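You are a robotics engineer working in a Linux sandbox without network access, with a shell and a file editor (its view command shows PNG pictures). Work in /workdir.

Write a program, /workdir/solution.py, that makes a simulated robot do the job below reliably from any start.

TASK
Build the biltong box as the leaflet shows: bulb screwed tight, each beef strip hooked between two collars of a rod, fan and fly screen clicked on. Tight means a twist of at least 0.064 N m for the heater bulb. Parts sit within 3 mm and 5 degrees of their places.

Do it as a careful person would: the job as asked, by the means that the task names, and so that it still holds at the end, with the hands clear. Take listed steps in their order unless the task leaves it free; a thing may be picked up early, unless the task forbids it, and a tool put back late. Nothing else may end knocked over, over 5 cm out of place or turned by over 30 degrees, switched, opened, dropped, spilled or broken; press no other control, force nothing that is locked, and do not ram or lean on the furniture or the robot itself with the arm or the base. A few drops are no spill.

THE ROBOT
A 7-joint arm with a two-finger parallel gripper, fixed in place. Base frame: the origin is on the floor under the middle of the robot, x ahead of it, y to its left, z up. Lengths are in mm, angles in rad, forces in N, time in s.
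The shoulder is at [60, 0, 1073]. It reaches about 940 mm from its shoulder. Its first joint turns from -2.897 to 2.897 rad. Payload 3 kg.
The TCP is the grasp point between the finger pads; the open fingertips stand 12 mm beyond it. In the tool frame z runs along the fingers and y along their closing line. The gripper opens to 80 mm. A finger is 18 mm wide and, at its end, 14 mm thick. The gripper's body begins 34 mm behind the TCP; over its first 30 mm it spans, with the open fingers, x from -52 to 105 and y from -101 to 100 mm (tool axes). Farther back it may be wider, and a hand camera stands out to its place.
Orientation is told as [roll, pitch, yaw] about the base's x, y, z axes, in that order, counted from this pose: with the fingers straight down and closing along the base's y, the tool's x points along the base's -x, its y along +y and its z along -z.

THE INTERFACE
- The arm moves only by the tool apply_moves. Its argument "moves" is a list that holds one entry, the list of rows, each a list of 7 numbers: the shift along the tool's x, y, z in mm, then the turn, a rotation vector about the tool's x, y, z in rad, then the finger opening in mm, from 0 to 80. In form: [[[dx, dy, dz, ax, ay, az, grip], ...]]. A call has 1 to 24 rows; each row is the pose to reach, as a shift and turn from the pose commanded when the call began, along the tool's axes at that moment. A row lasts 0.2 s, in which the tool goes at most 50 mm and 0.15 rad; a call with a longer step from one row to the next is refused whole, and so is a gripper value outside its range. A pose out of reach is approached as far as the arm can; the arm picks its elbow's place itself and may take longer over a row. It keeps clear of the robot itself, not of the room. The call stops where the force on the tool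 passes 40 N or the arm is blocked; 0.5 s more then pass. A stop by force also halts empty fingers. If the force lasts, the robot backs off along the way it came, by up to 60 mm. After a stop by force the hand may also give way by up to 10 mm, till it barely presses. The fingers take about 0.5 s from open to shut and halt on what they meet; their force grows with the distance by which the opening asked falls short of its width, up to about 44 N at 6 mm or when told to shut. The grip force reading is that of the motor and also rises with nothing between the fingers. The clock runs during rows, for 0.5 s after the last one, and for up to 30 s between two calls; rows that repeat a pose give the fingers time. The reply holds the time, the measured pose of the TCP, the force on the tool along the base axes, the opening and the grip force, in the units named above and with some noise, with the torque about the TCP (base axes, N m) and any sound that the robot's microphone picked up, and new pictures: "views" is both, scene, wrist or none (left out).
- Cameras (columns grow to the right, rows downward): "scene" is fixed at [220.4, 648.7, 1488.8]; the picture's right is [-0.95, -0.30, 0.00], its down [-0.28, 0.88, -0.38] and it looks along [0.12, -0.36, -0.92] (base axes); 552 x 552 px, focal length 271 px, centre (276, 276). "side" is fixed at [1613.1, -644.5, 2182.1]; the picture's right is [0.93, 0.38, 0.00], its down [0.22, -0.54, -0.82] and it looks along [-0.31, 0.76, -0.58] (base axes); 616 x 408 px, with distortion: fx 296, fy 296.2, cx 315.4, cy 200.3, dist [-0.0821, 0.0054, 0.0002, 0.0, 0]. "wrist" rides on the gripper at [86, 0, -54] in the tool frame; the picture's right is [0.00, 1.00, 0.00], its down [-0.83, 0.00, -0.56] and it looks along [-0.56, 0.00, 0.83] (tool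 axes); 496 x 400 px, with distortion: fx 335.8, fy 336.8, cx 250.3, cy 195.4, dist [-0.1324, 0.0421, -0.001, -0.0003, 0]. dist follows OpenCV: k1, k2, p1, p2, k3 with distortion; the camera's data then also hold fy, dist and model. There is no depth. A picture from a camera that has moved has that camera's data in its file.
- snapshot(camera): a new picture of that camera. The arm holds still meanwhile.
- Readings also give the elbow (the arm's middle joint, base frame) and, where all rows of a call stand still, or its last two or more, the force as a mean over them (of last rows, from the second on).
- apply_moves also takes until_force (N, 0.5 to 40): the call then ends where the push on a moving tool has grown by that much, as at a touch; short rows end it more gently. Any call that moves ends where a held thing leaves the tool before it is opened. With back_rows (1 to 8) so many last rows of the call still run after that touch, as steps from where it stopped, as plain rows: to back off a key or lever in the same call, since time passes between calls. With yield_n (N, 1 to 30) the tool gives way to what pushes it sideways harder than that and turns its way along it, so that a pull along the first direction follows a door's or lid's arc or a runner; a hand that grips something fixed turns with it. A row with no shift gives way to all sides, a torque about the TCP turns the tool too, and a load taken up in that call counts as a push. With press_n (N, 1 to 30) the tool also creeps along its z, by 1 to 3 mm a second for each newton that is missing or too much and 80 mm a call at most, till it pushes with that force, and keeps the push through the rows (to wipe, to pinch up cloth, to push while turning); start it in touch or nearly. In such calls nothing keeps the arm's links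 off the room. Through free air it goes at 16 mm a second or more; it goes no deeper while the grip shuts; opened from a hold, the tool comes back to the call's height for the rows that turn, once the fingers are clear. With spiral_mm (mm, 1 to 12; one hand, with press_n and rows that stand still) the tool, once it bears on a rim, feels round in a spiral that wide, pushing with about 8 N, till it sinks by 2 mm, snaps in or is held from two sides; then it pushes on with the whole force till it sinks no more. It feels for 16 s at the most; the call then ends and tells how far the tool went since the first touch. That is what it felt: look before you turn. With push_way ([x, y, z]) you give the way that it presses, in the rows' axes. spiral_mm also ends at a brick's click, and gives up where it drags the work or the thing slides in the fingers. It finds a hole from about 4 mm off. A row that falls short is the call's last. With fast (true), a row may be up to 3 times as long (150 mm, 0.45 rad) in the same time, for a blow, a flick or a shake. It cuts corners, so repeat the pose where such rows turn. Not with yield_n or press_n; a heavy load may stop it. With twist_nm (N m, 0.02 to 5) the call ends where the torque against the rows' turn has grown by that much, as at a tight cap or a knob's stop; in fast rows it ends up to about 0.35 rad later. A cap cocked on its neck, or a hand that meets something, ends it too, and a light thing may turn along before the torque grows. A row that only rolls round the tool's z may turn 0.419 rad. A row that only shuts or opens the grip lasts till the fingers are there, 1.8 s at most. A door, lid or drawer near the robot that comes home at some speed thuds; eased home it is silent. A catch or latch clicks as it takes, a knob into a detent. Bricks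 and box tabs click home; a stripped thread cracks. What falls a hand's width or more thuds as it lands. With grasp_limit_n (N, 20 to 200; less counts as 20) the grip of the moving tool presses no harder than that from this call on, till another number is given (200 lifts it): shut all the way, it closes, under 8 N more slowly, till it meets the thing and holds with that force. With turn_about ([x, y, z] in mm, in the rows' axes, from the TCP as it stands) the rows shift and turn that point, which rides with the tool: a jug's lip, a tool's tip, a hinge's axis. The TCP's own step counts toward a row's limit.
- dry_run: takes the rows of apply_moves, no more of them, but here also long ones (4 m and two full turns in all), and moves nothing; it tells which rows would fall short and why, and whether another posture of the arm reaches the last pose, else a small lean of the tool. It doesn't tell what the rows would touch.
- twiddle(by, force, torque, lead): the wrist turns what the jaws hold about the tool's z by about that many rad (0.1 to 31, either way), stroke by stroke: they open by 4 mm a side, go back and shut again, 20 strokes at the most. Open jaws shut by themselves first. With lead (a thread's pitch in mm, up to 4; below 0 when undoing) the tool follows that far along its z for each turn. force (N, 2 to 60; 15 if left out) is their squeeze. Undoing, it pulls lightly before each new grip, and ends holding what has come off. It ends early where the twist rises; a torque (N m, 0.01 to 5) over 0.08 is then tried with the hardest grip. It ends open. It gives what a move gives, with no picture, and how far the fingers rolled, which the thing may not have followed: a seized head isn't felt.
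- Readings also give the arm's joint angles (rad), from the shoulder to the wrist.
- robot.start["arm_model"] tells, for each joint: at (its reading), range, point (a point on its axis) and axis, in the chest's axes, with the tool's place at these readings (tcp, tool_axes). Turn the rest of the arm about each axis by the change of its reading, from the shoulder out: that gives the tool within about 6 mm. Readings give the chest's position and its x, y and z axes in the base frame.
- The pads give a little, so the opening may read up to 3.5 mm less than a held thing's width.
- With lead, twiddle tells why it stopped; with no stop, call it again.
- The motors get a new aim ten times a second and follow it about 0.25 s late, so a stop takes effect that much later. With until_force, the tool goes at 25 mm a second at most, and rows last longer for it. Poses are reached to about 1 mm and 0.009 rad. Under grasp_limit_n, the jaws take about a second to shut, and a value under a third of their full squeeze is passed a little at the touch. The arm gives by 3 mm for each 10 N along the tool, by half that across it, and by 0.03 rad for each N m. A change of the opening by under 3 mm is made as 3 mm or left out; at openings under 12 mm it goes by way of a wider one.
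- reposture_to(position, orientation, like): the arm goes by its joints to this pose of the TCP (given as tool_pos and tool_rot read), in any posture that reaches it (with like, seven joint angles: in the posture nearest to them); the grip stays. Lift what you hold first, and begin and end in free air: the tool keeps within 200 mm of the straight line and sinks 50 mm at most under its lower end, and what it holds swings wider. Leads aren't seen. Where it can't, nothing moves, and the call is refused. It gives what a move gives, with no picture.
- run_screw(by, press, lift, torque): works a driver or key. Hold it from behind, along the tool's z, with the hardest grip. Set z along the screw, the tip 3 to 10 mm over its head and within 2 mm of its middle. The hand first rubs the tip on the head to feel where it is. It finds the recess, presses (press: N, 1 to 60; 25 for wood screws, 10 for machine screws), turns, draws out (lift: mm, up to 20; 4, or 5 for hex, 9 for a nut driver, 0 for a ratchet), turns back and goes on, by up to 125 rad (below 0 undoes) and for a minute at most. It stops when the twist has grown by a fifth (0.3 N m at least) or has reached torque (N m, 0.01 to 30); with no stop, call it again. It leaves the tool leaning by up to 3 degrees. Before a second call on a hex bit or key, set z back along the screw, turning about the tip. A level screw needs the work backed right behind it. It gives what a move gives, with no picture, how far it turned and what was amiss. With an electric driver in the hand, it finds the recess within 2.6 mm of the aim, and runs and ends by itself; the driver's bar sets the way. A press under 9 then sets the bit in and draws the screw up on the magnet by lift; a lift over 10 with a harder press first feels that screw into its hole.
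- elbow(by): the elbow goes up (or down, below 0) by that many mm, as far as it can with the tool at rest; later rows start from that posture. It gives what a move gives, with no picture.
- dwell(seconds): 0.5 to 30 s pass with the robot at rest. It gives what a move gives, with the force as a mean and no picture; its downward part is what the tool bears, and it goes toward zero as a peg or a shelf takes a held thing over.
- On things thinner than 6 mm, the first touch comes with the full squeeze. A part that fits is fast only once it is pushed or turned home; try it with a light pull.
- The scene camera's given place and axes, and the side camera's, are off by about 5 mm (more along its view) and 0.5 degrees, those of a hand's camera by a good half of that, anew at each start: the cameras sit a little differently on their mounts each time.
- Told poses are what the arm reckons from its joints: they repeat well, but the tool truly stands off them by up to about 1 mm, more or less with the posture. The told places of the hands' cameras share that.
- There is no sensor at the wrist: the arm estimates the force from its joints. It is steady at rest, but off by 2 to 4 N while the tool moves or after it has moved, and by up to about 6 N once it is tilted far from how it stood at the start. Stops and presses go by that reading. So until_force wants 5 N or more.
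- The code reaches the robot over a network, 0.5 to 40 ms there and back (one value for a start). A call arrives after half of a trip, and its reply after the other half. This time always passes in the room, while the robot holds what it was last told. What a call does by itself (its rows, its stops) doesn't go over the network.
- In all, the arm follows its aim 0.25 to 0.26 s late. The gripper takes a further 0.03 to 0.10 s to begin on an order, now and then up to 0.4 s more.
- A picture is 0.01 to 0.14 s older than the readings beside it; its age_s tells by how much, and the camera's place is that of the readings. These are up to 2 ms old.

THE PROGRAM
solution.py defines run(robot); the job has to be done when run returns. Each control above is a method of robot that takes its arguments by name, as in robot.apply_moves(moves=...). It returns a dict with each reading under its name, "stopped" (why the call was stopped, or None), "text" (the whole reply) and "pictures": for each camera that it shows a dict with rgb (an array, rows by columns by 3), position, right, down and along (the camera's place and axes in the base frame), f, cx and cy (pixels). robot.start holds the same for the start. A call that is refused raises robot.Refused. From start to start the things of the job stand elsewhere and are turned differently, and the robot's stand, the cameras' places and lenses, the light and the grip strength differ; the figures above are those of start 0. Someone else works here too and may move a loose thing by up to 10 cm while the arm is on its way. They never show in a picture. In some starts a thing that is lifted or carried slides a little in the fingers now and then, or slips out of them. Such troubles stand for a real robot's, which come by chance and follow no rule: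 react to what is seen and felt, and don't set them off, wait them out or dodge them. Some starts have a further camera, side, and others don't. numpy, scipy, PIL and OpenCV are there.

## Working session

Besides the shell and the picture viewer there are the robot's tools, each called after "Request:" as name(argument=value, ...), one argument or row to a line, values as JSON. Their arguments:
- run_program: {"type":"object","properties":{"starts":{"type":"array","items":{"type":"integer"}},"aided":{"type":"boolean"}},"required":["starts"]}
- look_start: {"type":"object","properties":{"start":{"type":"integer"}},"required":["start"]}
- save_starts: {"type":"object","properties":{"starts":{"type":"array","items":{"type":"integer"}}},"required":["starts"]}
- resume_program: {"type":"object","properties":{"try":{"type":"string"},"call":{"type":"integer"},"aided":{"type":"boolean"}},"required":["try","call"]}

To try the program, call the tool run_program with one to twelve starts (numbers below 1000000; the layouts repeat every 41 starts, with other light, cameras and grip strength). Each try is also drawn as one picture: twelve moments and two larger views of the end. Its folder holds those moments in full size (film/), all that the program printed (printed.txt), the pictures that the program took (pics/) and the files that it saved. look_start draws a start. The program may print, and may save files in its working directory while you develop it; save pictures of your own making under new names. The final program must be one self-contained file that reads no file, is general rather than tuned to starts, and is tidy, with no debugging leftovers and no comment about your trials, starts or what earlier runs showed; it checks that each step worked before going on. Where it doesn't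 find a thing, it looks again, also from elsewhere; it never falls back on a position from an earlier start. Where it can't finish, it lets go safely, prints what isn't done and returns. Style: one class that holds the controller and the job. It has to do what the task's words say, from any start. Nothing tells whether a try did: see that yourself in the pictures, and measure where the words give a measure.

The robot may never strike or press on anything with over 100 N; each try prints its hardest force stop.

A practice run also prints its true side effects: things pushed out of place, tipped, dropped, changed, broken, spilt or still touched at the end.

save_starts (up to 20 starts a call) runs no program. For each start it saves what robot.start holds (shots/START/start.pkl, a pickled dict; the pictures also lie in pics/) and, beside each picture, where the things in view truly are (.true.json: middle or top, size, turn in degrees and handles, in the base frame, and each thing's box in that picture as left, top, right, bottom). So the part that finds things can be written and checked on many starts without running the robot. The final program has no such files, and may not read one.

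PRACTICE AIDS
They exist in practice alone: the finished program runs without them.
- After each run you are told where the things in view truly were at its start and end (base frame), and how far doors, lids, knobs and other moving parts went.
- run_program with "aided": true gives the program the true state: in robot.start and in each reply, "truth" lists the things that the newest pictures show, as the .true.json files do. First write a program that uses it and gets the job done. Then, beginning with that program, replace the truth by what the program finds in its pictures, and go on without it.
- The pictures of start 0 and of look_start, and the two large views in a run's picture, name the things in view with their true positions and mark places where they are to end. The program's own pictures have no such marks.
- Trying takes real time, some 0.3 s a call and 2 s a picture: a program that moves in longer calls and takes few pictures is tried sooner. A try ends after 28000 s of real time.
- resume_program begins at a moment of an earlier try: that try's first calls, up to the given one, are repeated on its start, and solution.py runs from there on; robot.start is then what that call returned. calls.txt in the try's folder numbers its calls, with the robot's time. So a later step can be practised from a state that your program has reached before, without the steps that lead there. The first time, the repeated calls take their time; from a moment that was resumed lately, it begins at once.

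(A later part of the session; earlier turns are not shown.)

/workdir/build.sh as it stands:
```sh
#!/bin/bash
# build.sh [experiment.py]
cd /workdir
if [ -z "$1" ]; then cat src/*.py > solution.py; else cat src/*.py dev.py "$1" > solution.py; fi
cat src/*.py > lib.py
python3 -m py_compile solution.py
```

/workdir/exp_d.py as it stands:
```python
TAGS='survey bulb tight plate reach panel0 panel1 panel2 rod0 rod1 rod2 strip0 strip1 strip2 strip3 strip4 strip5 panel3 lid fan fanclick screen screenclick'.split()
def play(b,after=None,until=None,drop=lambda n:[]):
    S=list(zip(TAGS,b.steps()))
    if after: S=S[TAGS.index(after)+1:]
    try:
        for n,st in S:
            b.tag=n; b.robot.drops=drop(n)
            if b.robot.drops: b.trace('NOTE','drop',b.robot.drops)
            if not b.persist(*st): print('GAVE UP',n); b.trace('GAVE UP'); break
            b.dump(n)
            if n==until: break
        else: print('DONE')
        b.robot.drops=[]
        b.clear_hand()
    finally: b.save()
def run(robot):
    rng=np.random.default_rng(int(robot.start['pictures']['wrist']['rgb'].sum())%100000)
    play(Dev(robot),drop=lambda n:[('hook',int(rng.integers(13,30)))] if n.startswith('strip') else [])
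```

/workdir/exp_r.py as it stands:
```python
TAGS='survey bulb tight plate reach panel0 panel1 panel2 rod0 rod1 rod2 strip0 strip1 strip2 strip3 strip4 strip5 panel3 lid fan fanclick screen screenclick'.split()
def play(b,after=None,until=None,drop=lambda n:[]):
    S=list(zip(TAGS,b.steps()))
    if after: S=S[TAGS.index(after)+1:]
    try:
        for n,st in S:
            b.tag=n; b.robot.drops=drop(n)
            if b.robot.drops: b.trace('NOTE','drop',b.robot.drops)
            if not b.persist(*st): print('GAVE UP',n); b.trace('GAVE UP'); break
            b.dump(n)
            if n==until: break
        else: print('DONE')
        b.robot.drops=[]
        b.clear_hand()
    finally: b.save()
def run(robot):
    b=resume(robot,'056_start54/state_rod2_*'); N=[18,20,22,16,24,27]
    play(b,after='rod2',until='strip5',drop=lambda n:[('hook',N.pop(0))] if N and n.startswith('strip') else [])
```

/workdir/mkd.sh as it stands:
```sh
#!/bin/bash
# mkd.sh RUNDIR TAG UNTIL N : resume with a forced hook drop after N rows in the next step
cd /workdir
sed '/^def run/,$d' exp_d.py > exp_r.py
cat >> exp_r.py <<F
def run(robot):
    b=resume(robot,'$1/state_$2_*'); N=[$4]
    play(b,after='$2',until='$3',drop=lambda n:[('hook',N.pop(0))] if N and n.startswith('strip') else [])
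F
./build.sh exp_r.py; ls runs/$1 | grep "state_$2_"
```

Request:
resume_program(
  try="runs/056_start55",
  call=747,
  aided=true,
)

```text
start 55: the program ran to its end; ended at 2694 s after 650 calls; force stops 0; side effects: wj meat stand is still touched; picture: runs/057_start55/film.png
truly, at the start (base frame, mm): biltong box frame middle [552.0, -44.0, 852.0], turned 10.0 degrees; drip plate middle [539.0, -236.0, 749.0], turned 20.0 degrees; notched end panel middle [672.0, 211.0, 852.0], turned -100.0 degrees; notched end panel middle [711.0, 204.0, 852.0], turned -100.0 degrees; clear front panel middle [751.0, 196.0, 852.0], turned -100.0 degrees; white back panel middle [790.0, 189.0, 852.0], turned -100.0 degrees; hanging rod middle [314.0, -70.0, 758.0], turned -80.0 degrees; hanging rod middle [350.0, -64.0, 758.0], turned -80.0 degrees; hanging rod middle [385.0, -58.0, 758.0], turned -80.0 degrees; hooked beef strip middle [469.0, -399.0, 828.0], turned 2.0 degrees; hooked beef strip middle [506.0, -397.0, 828.0], turned 2.0 degrees; hooked beef strip middle [543.0, -396.0, 828.0], turned 2.0 degrees; hooked beef strip middle [580.0, -395.0, 828.0], turned 2.0 degrees; hooked beef strip middle [617.0, -393.0, 828.0], turned 2.0 degrees; hooked beef strip middle [654.0, -392.0, 828.0], turned 2.0 degrees; biltong box lid middle [428.0, 229.0, 754.0], turned -119.0 degrees
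truly, at the end (base frame, mm): biltong box frame middle [574.0, 144.0, 851.0], turned 2.0 degrees; drip plate middle [575.0, 116.0, 844.0], turned 2.0 degrees; notched end panel middle [672.0, 159.0, 863.0], turned 54.0 degrees; notched end panel middle [475.0, 153.0, 839.0], turned 55.0 degrees; clear front panel middle [751.0, 197.0, 852.0], turned -100.0 degrees; white back panel middle [582.0, 167.0, 783.0], turned -178.0 degrees; hanging rod middle [576.0, 231.0, 826.0], turned 1.0 degrees; hanging rod middle [570.0, 231.0, 862.0], turned -3.0 degrees; hanging rod middle [566.0, 234.0, 898.0], turned -8.0 degrees; hooked beef strip middle [617.0, 202.0, 815.0], turned 180.0 degrees; hooked beef strip middle [534.0, 201.0, 804.0], turned 179.0 degrees; hooked beef strip middle [614.0, 202.0, 842.0], turned -180.0 degrees; hooked beef strip middle [606.0, 207.0, 873.0], turned 174.0 degrees; hooked beef strip middle [451.0, 252.0, 955.0], turned 75.0 degrees; biltong box lid middle [427.0, 230.0, 754.0], turned -119.0 degrees; small round fan middle [324.0, -314.0, 755.0], turned -166.0 degrees
strip 4: the hook slipped out of the fingers
strip 4: the fallen strip could not be picked up
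strip 5: the hook slipped out of the fingers
strip 6: the hook slipped out of the fingers
strip 6: the fallen strip could not be picked up
strip 6: the fallen strip could not be picked up
strip 6: the strip slipped out of the fingers
strip 6: the strip slipped out of the fingers
GAVE UP strip5
```

```bash
cd /workdir && W=1600 ./SS 057; ./mkd.sh 056_start54 rod2 strip5 18,20,22,16,24,27
```

```text
== 057_start55
  strip3@1009 <747 p-1 NOTE drop [('hook', 17)]> c6 g24  <763 p1 SLIP> FOUND4v0.80[,583,-379,811.55]upp15 BYtab41.0 <817 p15 missed hook 12.96 row 2: the force on the tool changed by as much as was asked; the c> <817 p15 TROUBLE strip 4 the fallen strip could not be picked up> FOUND4v0.74[,583,-379,811.98]upp29 BYmeat270.99w13.75 g19 LAY124.0 FOUND5v0.42[454,278,762.24]up-0.01p40 FOUND5v0.41[455,278,761.65]up-0.01p40 FOUND5v0.12[478,257,796.02]up0.96p40 FOUND2v0.31[723,158,803.75]up0.52p45 FOUND3v0.20[505,249,790,]up0.94p45 FOUND2v0.00[702,215,751,]up-0.97p45 FOUND5v0.45[454,278,762.84]up0.02p50 FOUND5v0.90[499,254,762.76]upp50 BYtab116.98 g24 hung0.9 c1 g24 hung-0.6 sits0.57(-1,1,0)p57
  strip4@1133  c6 g24  <1024 p59 SLIP> FOUND5v0.69[,656,-233,799,]upp73 BYtab2.01 g25 hung2.1 c6 g24 hung0.5 sits0.31(0,-0,0)p80 sits0.52(1,1,0)p81
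  ...  c6 g24  <1149 p83 SLIP> FOUND5v0.68[,656,-374,811.97]upp97 BYmeat289.81w27.5 <1211 p98 missed strip 0.0> <1212 p98 TROUBLE strip 6 the fallen strip could not be picked up> <1213 p98 NOTE None heard: thud> FOUND5v0.75[,656,-338,,753.91]up-0.11p112 BYmeat160.98w0.0 <1269 p113 missed strip 6.71 row 3: the force on the tool changed by as much as was asked; the c> <1269 p113 TROUBLE strip 6 the fallen strip could not be picked up> FOUND5v0.72[,657,-338,753.64]up-0.11p127 BYmeat160.75w0.0 g18 LAY124.96 <1330 p128 NOTE row 6: the held thing left the tool heard: thud> <1330 p128 TROUBLE strip 6 the strip slipped out of the fingers> FOUND5v0.68[,609,-388,763.18]up-0.05p142 BYmeat283.99w0.0 g24 LAY217.36 <1395 p143 NOTE row 4: the held thing left the tool> <1395 p143 TROUBLE strip 6 the strip slipped out of the fingers> <1396 p143 GAVE UP>
state_rod2_357.pkl
```

Request:
resume_program(
  try="runs/056_start54",
  call=357,
  aided=true,
)

```text
start 54: the program ran to its end; ended at 2813 s after 1086 calls; force stops 1, the hardest at 40 N; side effects: wj strip3 broken; wj strip5 broken; picture: runs/058_start54/film.png
truly, at the start (base frame, mm): biltong box frame middle [629.0, 59.0, 852.0], turned -91.0 degrees; drip plate middle [589.0, -137.0, 749.0], turned 174.0 degrees; notched end panel middle [664.0, 303.0, 852.0], turned -73.0 degrees; notched end panel middle [702.0, 315.0, 852.0], turned -73.0 degrees; clear front panel middle [740.0, 326.0, 852.0], turned -73.0 degrees; white back panel middle [778.0, 338.0, 852.0], turned -73.0 degrees; hanging rod middle [367.0, 77.0, 758.0], turned -96.0 degrees; hanging rod middle [403.0, 73.0, 758.0], turned -96.0 degrees; hanging rod middle [439.0, 69.0, 758.0], turned -96.0 degrees; hooked beef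 strip middle [486.0, -267.0, 828.0], turned -9.0 degrees; hooked beef strip middle [523.0, -273.0, 828.0], turned -9.0 degrees; hooked beef strip middle [559.0, -279.0, 828.0], turned -9.0 degrees; hooked beef strip middle [596.0, -284.0, 828.0], turned -9.0 degrees; hooked beef strip middle [632.0, -290.0, 828.0], turned -9.0 degrees; hooked beef strip middle [669.0, -295.0, 828.0], turned -9.0 degrees; biltong box lid middle [490.0, 340.0, 754.0], turned -89.0 degrees
truly, at the end (base frame, mm): biltong box frame middle [629.0, 57.0, 852.0], turned -91.0 degrees; drip plate middle [630.0, 57.0, 823.0], turned -91.0 degrees; notched end panel middle [628.0, -42.0, 864.0], turned 178.0 degrees; notched end panel middle [633.0, 156.0, 864.0], turned 179.0 degrees; clear front panel middle [732.0, 323.0, 852.0], turned -73.0 degrees; white back panel middle [699.0, 55.0, 864.0], turned -91.0 degrees; hanging rod middle [666.0, 56.0, 932.0], turned -92.0 degrees; hanging rod middle [630.0, 58.0, 932.0], turned -91.0 degrees; hanging rod middle [595.0, 58.0, 932.0], turned -92.0 degrees; hooked beef strip middle [665.0, 13.0, 895.0], turned 88.0 degrees; hooked beef strip middle [668.0, 98.0, 895.0], turned 88.0 degrees; hooked beef strip middle [629.0, 14.0, 895.0], turned 89.0 degrees; hooked beef strip middle [631.0, 98.0, 895.0], turned 89.0 degrees; hooked beef strip middle [593.0, 15.0, 895.0], turned 88.0 degrees; hooked beef strip middle [596.0, 99.0, 895.0], turned 88.0 degrees; biltong box lid middle [490.0, 340.0, 754.0], turned -89.0 degrees
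strip 1: the hook slipped out of the fingers
strip 2: the hook slipped out of the fingers
strip 3: the hook slipped out of the fingers
strip 4: the hook slipped out of the fingers
strip 5: the hook slipped out of the fingers
strip 6: the hook slipped out of the fingers
strip 6: the strip was not found
```

```bash
cd /workdir && W=1600 ./SS 058
```

```text
== 058_start54
  strip0@528 <357 p-1 NOTE drop [('hook', 18)]> c22 g22  <373 p1 SLIP> FOUND5v0.79[,562,-160,748.36]up0.07p15 BYmeat157.58w13.75 g20 LAY106.58 <436 p16 NOTE row 13: the force on the tool passed its limit at 40 N (the readings are from af> FOUND5v0.83[433,259,765.74]up0.07p26 BYtab76.21 g23 hung0.9 c22 g22 hung0.1 sits0.58(-1,2,0)p33
  strip1@643  c21 g21  <544 p35 SLIP> FOUND5v0.82[,566,-197,799.88]upp49 BYtab3.08 g22 hung0.5 c21 g21 hung-0.1 sits0.76(-1,2,1)p56
  strip2@759  c3 g24  <659 p58 SLIP> FOUND5v0.84[,602,-166,799.87]upp72 BYtab6.69 g22 hung1.1 c3 g25 hung-1.6 sits0.66(-1,0,0)p79
  strip3@873  c3 g22  <774 p81 SLIP> FOUND5v0.72[,597,-269,812.24]upp95 BYtab30.25 g25 hung0.7 c3 g25 hung0.2 sits0.67(-0,2,0)p102
  strip4@1044  c3 g26  <889 p104 SLIP> FOUND5v0.81[616,-88,758.42]up0.25p118 BYmeat255.49w0.0 g20 LAY206.19 FOUND5v0.81[433,257,765.35]up0.07p129 BYtab101.63 g22 hung1.6 c3 g22 hung-0.1 sits0.64(-0,1,0)p136
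  strip5@1442  c2 g23  <1060 p138 SLIP> FOUND5v0.81[,625,-154,,748.51]up0.07p152 BYmeat178.0w0.0 g20 LAY142.91 FOUND5v0.38[435,309,761.31]up-0.09p163 FOUND5v0.38[435,309,761.31]up-0.09p163 FOUND5v0.38[435,309,761.31]up-0.09p163 FOUND3v0.24[725,298,790.04]up0.96p178 FOUND3v0.00[714,277,799.23]up0.57p178 FOUND2v0.27[708,297,827.05]up0.98p178 <1238 p187 TROUBLE strip 6 the strip was not found> FOUND5v0.37[435,309,761.55]up-0.08p201 FOUND5v0.37[435,309,761.55]up-0.08p201 FOUND5v0.37[435,309,761.54]up-0.08p201 FOUND3v0.17[717,314,804.13]up0.85p221 FOUND2v0.00[578,164,838.41]upp221 FOUND5v0.82[435,258,765.38]up0.07p226 BYtab110.62 g25 hung1.4 c2 g25 hung-0.1 sits0.73(0,2,0)p233
```

```bash
cd /workdir; grep -E "took|NOTE|hung" runs/058_start54/log.txt | grep -v "drop" | cut -c1-170 | sed -E 's/T \[[^]]*\] //; s/stopped in row//' | head -60; tail -22 runs/057_start55/log.txt | cut -c1-220
```

```text
[369 p1] took hook z 146.5 F [-1.  -0.2  1.2] op 12.6 22.8 q3 -0.37  
[373 p1] NOTE DROPPED: the held thing left the tool heard: thud, thud
[429 p16] took strip z 14.7 F [1.4 0.9 1.3] op 21.8 20.4 q3 -0.03  
[436 p16] NOTE  13: the force on the tool passed its limit at 40 N (the readings are from after the stop); the commanded pose is now the measured one stops 
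[479 p26] took hook z 35.0 F [-1.1  1.1  2.4] op 5.3 23.7 q3 -0.15  stops so far: 1, the hardest at 40 N
[492 p27] hung 0.87 z 142.6 F [-0.1  1.4  2.5] op 5.3 23.6 q3 -0.01  8: the force on the stops so far: 1, the hardest at 40 N
[508 p30] took hook z 147.3 F [ 0.3 -1.2 -0.4] op 12.6 22.7 q3 0.08  stops so far: 1, the hardest at 40 N
[523 p32] hung 0.14 z 214.1 F [-0.5  0.7  2.3] op 12.6 22.1 q3 0.33  9: the force on the stops so far: 1, the hardest at 40 N
[540 p35] took hook z 146.7 F [-0.2  0.2  0.1] op 12.7 21.2 q3 -0.04  stops so far: 1, the hardest at 40 N
[544 p35] NOTE DROPPED: the held thing left the tool heard: thud | stops so far: 1, the hardest at 40 N
[596 p49] took hook z 117.2 F [-0.6  0.6  0.3] op 5.3 22.9 q3 -0.03  stops so far: 1, the hardest at 40 N
[607 p50] hung 0.52 z 145.8 F [1.7 0.  0.9] op 5.2 24.0 q3 -0.13  9: the force on the stops so far: 1, the hardest at 40 N
[623 p53] took hook z 148.1 F [ 0.7 -1.8  0.8] op 12.6 21.8 q3 -0.18  stops so far: 1, the hardest at 40 N
[638 p55] hung -0.05 z 214.7 F [-0.3 -0.2  1.9] op 12.6 22.1 q3 0.12  10: the force on th stops so far: 1, the hardest at 40 N
[655 p58] took hook z 146.9 F [0.4 1.8 1.3] op 12.6 24.9 q3 -0.22  stops so far: 1, the hardest at 40 N
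[659 p58] NOTE DROPPED: the held thing left the tool heard: thud | stops so far: 1, the hardest at 40 N
[711 p72] took hook z 116.5 F [0.7 1.  0.7] op 5.3 22.9 q3 0.16  stops so far: 1, the hardest at 40 N
[723 p73] hung 1.07 z 145.7 F [-0.6  2.3 -1.2] op 5.3 23.2 q3 0.02  8: the force on the stops so far: 1, the hardest at 40 N
[739 p76] took hook z 147.3 F [-0.9  1.2  2.3] op 12.6 25.0 q3 0.04  stops so far: 1, the hardest at 40 N
[754 p78] hung -1.6 z 212.9 F [ 0.2 -0.1  1.9] op 12.6 24.9 q3 0.27  10: the force on th stops so far: 1, the hardest at 40 N
[770 p81] took hook z 147.3 F [-0.8 -1.1  0.4] op 12.6 22.7 q3 0.14  stops so far: 1, the hardest at 40 N
[774 p81] NOTE DROPPED: the held thing left the tool heard: thud | stops so far: 1, the hardest at 40 N
[826 p95] took hook z 129.1 F [ 0.3 -0.2  1.4] op 4.5 25.0 q3 -0.03  stops so far: 1, the hardest at 40 N
[837 p96] hung 0.69 z 145.6 F [-2.4  0.1  0.9] op 4.5 25.4 q3 -0.02  8: the force on the stops so far: 1, the hardest at 40 N
[853 p99] took hook z 147.0 F [-0.1  1.2  0.3] op 12.5 25.2 q3 0.05  stops so far: 1, the hardest at 40 N
[868 p101] hung 0.24 z 214.0 F [0.6 0.5 0. ] op 12.5 25.4 q3 0.41  8: the force on the stops so far: 1, the hardest at 40 N
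[885 p104] took hook z 146.9 F [-0.3 -1.2 -0.5] op 12.5 26.0 q3 0.08  stops so far: 1, the hardest at 40 N
[889 p104] NOTE DROPPED: the held thing left the tool heard: thud | stops so far: 1, the hardest at 40 N
[944 p119] took strip z 17.1 F [-0.1  1.9  0.8] op 20.4 20.0 q3 0.03  stops so far: 1, the hardest at 40 N
[995 p129] took hook z 34.7 F [-0.9  1.1  2.7] op 5.3 22.3 q3 -0.18  stops so far: 1, the hardest at 40 N
[1008 p130] hung 1.59 z 142.6 F [1.5 2.3 3.2] op 5.3 22.6 q3 0.05  8: the force on the stops so far: 1, the hardest at 40 N
[1024 p133] took hook z 147.1 F [0.  0.7 1.4] op 12.6 22.8 q3 0.07  stops so far: 1, the hardest at 40 N
[1039 p135] hung -0.13 z 213.7 F [0.6 0.3 0.5] op 12.6 22.8 q3 0.31  10: the force on th stops so far: 1, the hardest at 40 N
[1056 p138] took hook z 147.4 F [-1.2  0.9 -0.5] op 12.6 23.0 q3 0.08  stops so far: 1, the hardest at 40 N
[1060 p138] NOTE DROPPED: the held thing left the tool heard: thud, thud | stops so far: 1, the hardest at 40 N
[1116 p153] took strip z 16.8 F [ 1.5  1.8 -0.1] op 21.7 20.3 q3 0.08  stops so far: 1, the hardest at 40 N
[1393 p226] took hook z 31.7 F [0.5 1.6 1.9] op 4.5 25.2 q3 -0.08  stops so far: 1, the hardest at 40 N
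[1406 p227] hung 1.44 z 145.3 F [-0.2  2.3  2.3] op 4.5 25.0 q3 0.08  9: the force on the stops so far: 1, the hardest at 40 N
[1422 p230] took hook z 147.6 F [-0.3  0.6  1.1] op 12.5 25.6 q3 0.04  stops so far: 1, the hardest at 40 N
[1437 p232] hung -0.05 z 214.3 F [0.7 1.8 1.1] op 12.5 25.0 q3 0.46  9: the force on the stops so far: 1, the hardest at 40 N
[1329 p128] lay 124.96 [498.4  253.73 768.  ] [ 0.88 -0.48  0.  ]
[1330 p128] NOTE stopped in row 6: the held thing left the tool; the commanded pose is now the measured one heard: thud
[1330 p128] TROUBLE strip 6 the strip slipped out of the fingers
[1334 p129] hook 0.09 [ 657.67 -402.21  740.  ] yaw 0.02 z [0.0065, 0.007, 1.0]
[1334 p129] hook 0.12 [ 658.86 -401.97  740.  ] yaw 179.81 z [0.0052, 0.0057, 1.0]
[1340 p131] stand 0.81 [ 562.21 -401.38  740.  ] yaw -0.52 z [0.0, 0.0, 1.0]
[1340 p131] stand 0.38 [ 561.9  -410.76  740.  ] yaw 178.79 z [0.0, 0.0, 1.0]
[1340 p131] stand 0.34 [ 485.24 -400.78  740.  ] yaw -0.44 z [0.0, 0.0, 1.0]
[1343 p132] hook 0.15 [ 665.29 -402.    740.  ] yaw -0.95 z [0.0139, 0.0083, 0.9999]
[1343 p132] hook 0.1 [ 653.92 -402.07  740.  ] yaw 179.54 z [-0.0013, 0.0055, 1.0]
[1360 p137] ELBOW 43.23
[1371 p140] ELBOW 43.27
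[1376 p141] ELBOW 31.51
[1380 p142] strip 5 [0.68] [ 609.18 -388.23  763.18] [ 0.    0.05  1.    0.98 -0.22  0.01  0.22  0.97 -0.05]
[1380 p142] by meat 283.99 0.0 [ 6.93  0.   38.  ] yaw -180.00 z [-0.866, 0.0, 0.5]
[1384 p143] lid 0.9 [427.99 229.89 740.  ] yaw 61.09 z [0.0, 0.0, 1.0]
[1386 p143] ELBOW 18.35
[1392 p143] took strip z 32.2 F [0.7 0.2 1.8] T [-0.17  0.22 -0.07] op 8.8 24.4 q3 0.08  
[1393 p143] lay 217.36 [357.64 205.91 768.  ] [-0.88  0.48  0.  ]
[1395 p143] NOTE stopped in row 4: the held thing left the tool; the commanded pose is now the measured one 
[1395 p143] TROUBLE strip 6 the strip slipped out of the fingers
[1396 p143] GAVE UP
```

View /workdir/runs/057_start55/film.png

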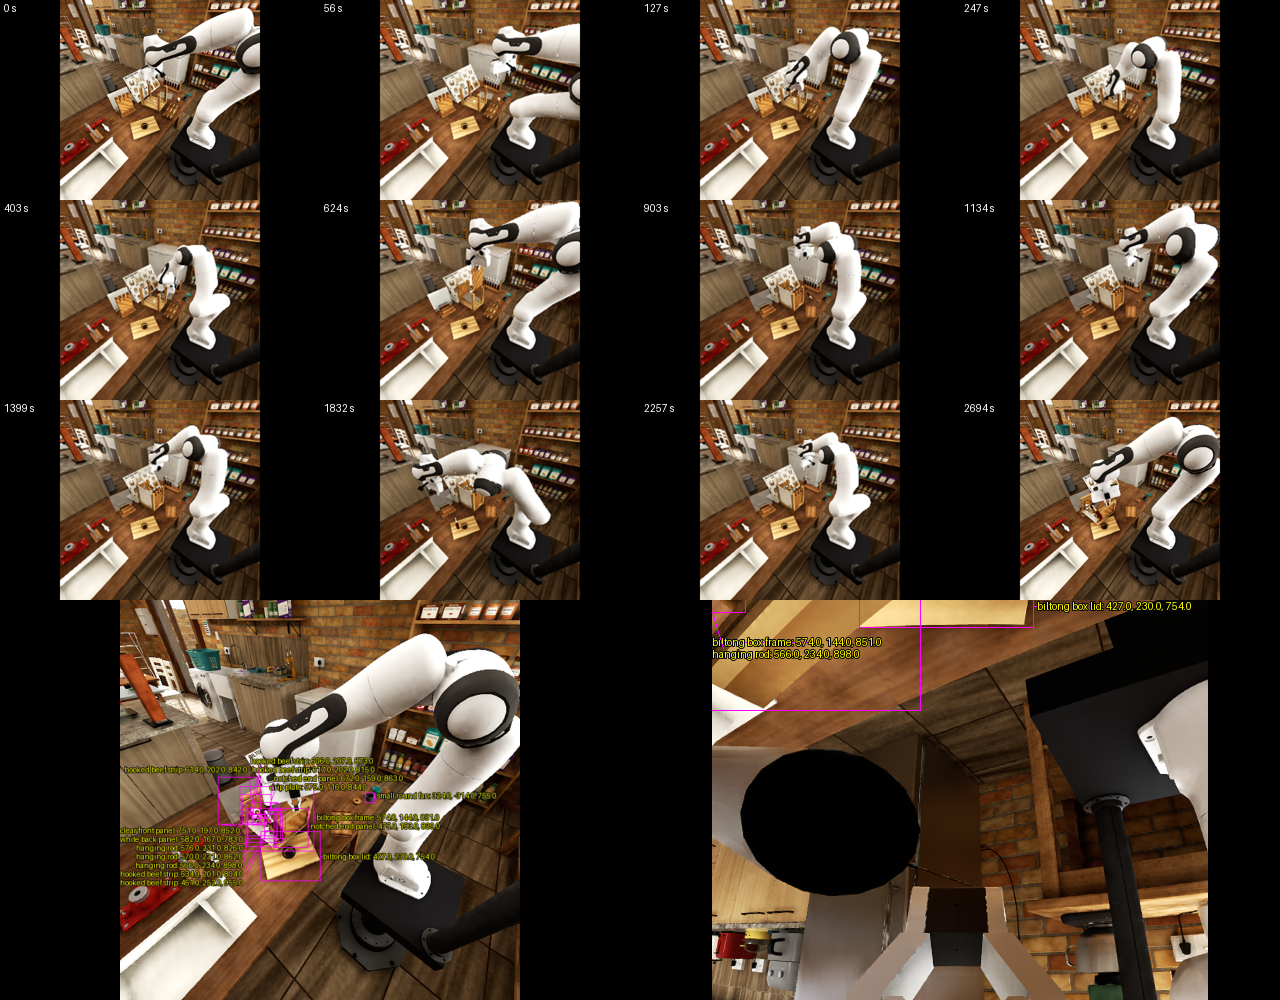

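```bash
cd /workdir; ls; wc -l src/*; cat build.sh; cat mkd.sh; cat exp.py; cat dev.py
```

```text
L
S
SS
__pycache__
ba.py
base.py
build.sh
cal_005.npy
cal_006.npy
cases.pkl
dev.py
dv.py
e1.py
e2.py
e3.py
e4.py
e5.py
ed.py
exp.py
exp_d.py
exp_r.py
fix006.npy
full.py
lay.py
lib.py
log.txt
mk.sh
mkd.sh
mont.py
off.py
pics
plan.py
runs
shots
solution.py
src
src_v1
src_v2
src_v3
src_v4
src_v5
src_v6
src_v7
start0
t1.py
t10.py
t11.py
t12.py
t13.py
t14.py
t15.py
t16.py
t17.py
t18.py
t19.py
t2.py
t20.py
t21.py
t22.py
t23.py
t24.py
t25.py
t26.py
t27.py
t28.py
t29.py
t3.py
t30.py
t31.py
t32.py
t33.py
t34.py
t35.py
t36.py
t37.py
t38.py
t39.py
t4.py
t40.py
t41.py
t42.py
t43.py
t44.py
t45.py
t46.py
t47.py
t48.py
t5.py
t6.py
t7.py
t8.py
t9.py
tl.py
truth.py
v
    34 src/00_head.py
   132 src/10_geom.py
   239 src/20_models.py
   220 src/30_arm.py
   228 src/40_eye.py
   161 src/45_room.py
   278 src/50_find.py
   223 src/60_hand.py
   141 src/65_fallen.py
   364 src/70_job.py
     4 src/90_tmp.py
  2024 total
#!/bin/bash
# build.sh [experiment.py]
cd /workdir
if [ -z "$1" ]; then cat src/*.py > solution.py; else cat src/*.py dev.py "$1" > solution.py; fi
cat src/*.py > lib.py
python3 -m py_compile solution.py
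#!/bin/bash
# mkd.sh RUNDIR TAG UNTIL N : resume with a forced hook drop after N rows in the next step
cd /workdir
sed '/^def run/,$d' exp_d.py > exp_r.py
cat >> exp_r.py <<F
def run(robot):
    b=resume(robot,'$1/state_$2_*'); N=[$4]
    play(b,after='$2',until='$3',drop=lambda n:[('hook',N.pop(0))] if N and n.startswith('strip') else [])
F
./build.sh exp_r.py; ls runs/$1 | grep "state_$2_"
TAGS='survey bulb tight plate reach panel0 panel1 panel2 rod0 rod1 rod2 strip0 strip1 strip2 strip3 strip4 strip5 panel3 lid fan fanclick screen screenclick'.split()
def play(b,after=None,until=None):
    S=list(zip(TAGS,b.steps()))
    if after: S=S[TAGS.index(after)+1:]
    try:
        for n,st in S:
            b.tag=n
            if not b.persist(*st): print('GAVE UP',n); b.trace('GAVE UP'); break
            b.dump(n)
            if n==until: break
        else: print('DONE')
        b.clear_hand()
    finally: b.save()
def run(robot): play(Dev(robot))

import pickle as _pk, time as _time, os as _os
_LOG=open('log.txt','w')
def log(*a):
    print(*[fmt(x) if getattr(x,"shape",0)==(4,4) else (round(float(x),2) if isinstance(x,(float,np.floating)) else x) for x in a],file=_LOG,flush=True)
np.set_printoptions(precision=2,suppress=True,linewidth=170)
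def fmt(p): return f"{p[:3,3].round(2)} yaw {np.degrees(yaw_of(p)):.2f} z {p[:3,2].round(4).tolist()}"
class _Rob:
    def __init__(s,r): s.r=r; s.start=r.start; s.Refused=r.Refused; s.n=0; s.drops=[]
    def __getattr__(s,k):
        f=getattr(s.r,k)
        def g(**a):
            s.n+=1
            if k=='apply_moves' and s.drops and s.b.load==s.drops[0][0] and np.abs(np.array(a['moves'][0])[:,:6]).max()>1e-3:
                rows=a['moves'][0]; left=s.drops[0][1]
                if left<len(rows):
                    rows=[list(r) for r in rows[:left+2]]
                    for r in rows[left:]: r[6]=JAWS[s.b.load][0]
                    s.drops.pop(0); s.last=dict(f(**dict(a,moves=[rows])),stopped='DROPPED: the held thing left the tool'); return s.last
                s.drops[0]=(s.drops[0][0],left-len(rows))
            s.last=f(**a); return s.last
        return g
class Dev(BiltongBox):
    shots=[]; tag=''
    def __init__(self,robot): super().__init__(_Rob(robot)); self.robot.b=self
    def trace(self,*a): log(f'[{self.robot.n} p{len(self.shots)-1}]',*a)
    def view_of(self,shot,opening):
        v=super().view_of(shot,opening); self.shots.append(dict(tag=self.tag,pic=shot,opening=opening,fix=self.camera_fix.copy(),place=dict(self.place),load=self.load,held=self.held,fits=[])); v['idx']=len(self.shots)-1; return v
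    def fit(self,shape,where,views,*a,**k):
        r=super().fit(shape,where,views,*a,**k)
        for v in views:
            if 'idx' in v and len(self.shots[v['idx']]['fits'])<14: self.shots[v['idx']]['fits'].append((shape,r[0],np.packbits(v['free'])))
        return r
    def picture(self):
        v=super().picture()
        if self.load:
            key=dict(end='end panel',white='white back',clear='clear front',hook='beef',strip='beef',post='x',plate='drip',lid='box lid',bulb='heater bulb',rod='hanging rod',fan='round fan',screen='fly screen')[self.load]
            mid=dict(end=112,white=112,clear=112,hook=88,strip=88,plate=9.5,lid=14,bulb=26,rod=17.6,fan=14.7,screen=6.5)[self.load]
            exp=carry(self.tool@self.held,mid*Z); T=[np.array(t['centre'])-exp for t in self.robot.last.get('truth',[]) if key in t['name']]
            if T: self.trace('TRUE',self.load,min(T,key=np.linalg.norm)@self.tool[:3,:3])
        return v
    def note_reply(self):
        if 'sound' in self.reply['text'] or 'heard' in self.reply['text'] or (self.reply['stopped'] and 'changed by' not in self.reply['stopped']): self.trace('NOTE',self.reply['stopped'],self.said())
        if 'limit' in (self.reply['stopped'] or '') or 'leant' in self.reply['text']: self.trace('HIT',self.tool,self.reply['joint angles'],self.reply['elbow'],self.force)
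    def save(self): _pk.dump(self.shots,open('shots.pkl','wb'))
    def st(self,*a):
        r=self.reply; m=inverse(self.aim)@self.tool
        self.trace(*a,'z',self.tool[2,3]-740,'F',np.array(r['contact_force']),'T',np.array(r['ft_torque']),'op',r['opening'],r['finger_force'],'q3',r['joint angles'][2],(r['stopped'] or '')[:34],self.said())
    def said(self):
        keep=[l for l in self.reply['text'].split('\n') if not l.startswith(('joints allow','stopped in','mean force','time_s','tool_','contact_f','ft_tor','opening','finger_f','joint ang','elbow','chest'))]
        return ' | '.join(keep)[:400]
    def dump(self,name):
        _pk.dump({k:v for k,v in self.__dict__.items() if k not in('robot','reply')},open(f'state_{name}_{self.robot.n}.pkl','wb')); self.trace('DUMP',name)
    def load(self,path):
        self.__dict__.update(_pk.load(open(path,'rb')))
def resume(robot,pat):
    import glob
    b=Dev.__new__(Dev); b.robot=_Rob(robot); b.robot.b=b; b.reply=robot.start; path=sorted(glob.glob('/workdir/runs/'+pat))[-1]; b.load(path)
    b.robot.n=int(path.split('_')[-1][:-4])
    b.shapes={'rack':b.shapes['rack'],**{k:(dict(v,solids=b.shapes[k]['solids']) if k in('frame','lid') else v) for k,v in SHAPES.items()}}; b.bulk={**BULK,**{k:b.bulk[k] for k in ('frame','rack','lid')}}
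    b.__dict__.setdefault('homes',{k:[v] for k,v in b.__dict__.get('home',{}).items()}); b.__dict__.setdefault('left',{k:b.place[k] for k in ['frame',*b.homes]}); b.homes.setdefault('frame',[b.place['frame']]); b.__dict__.setdefault('handles',[('post',np.eye(4))])
    b.__dict__.setdefault('barred',[]); b.__dict__.setdefault('fallen',None); b.__dict__.setdefault('pegs',[shift(x=37*k-92.5) for k in range(6)])
    if 'tool_pos' not in b.reply: b.reply=b.robot.dwell(seconds=0.5)
    return b
_go=Dev.go
def _g(self,*t,**k):
    try: _go(self,*t,**k)
    except Trouble: self.trace('SHORT',t[-1],'AT',self.tool,self.reply['joint angles']); raise
Dev.go=_g
```

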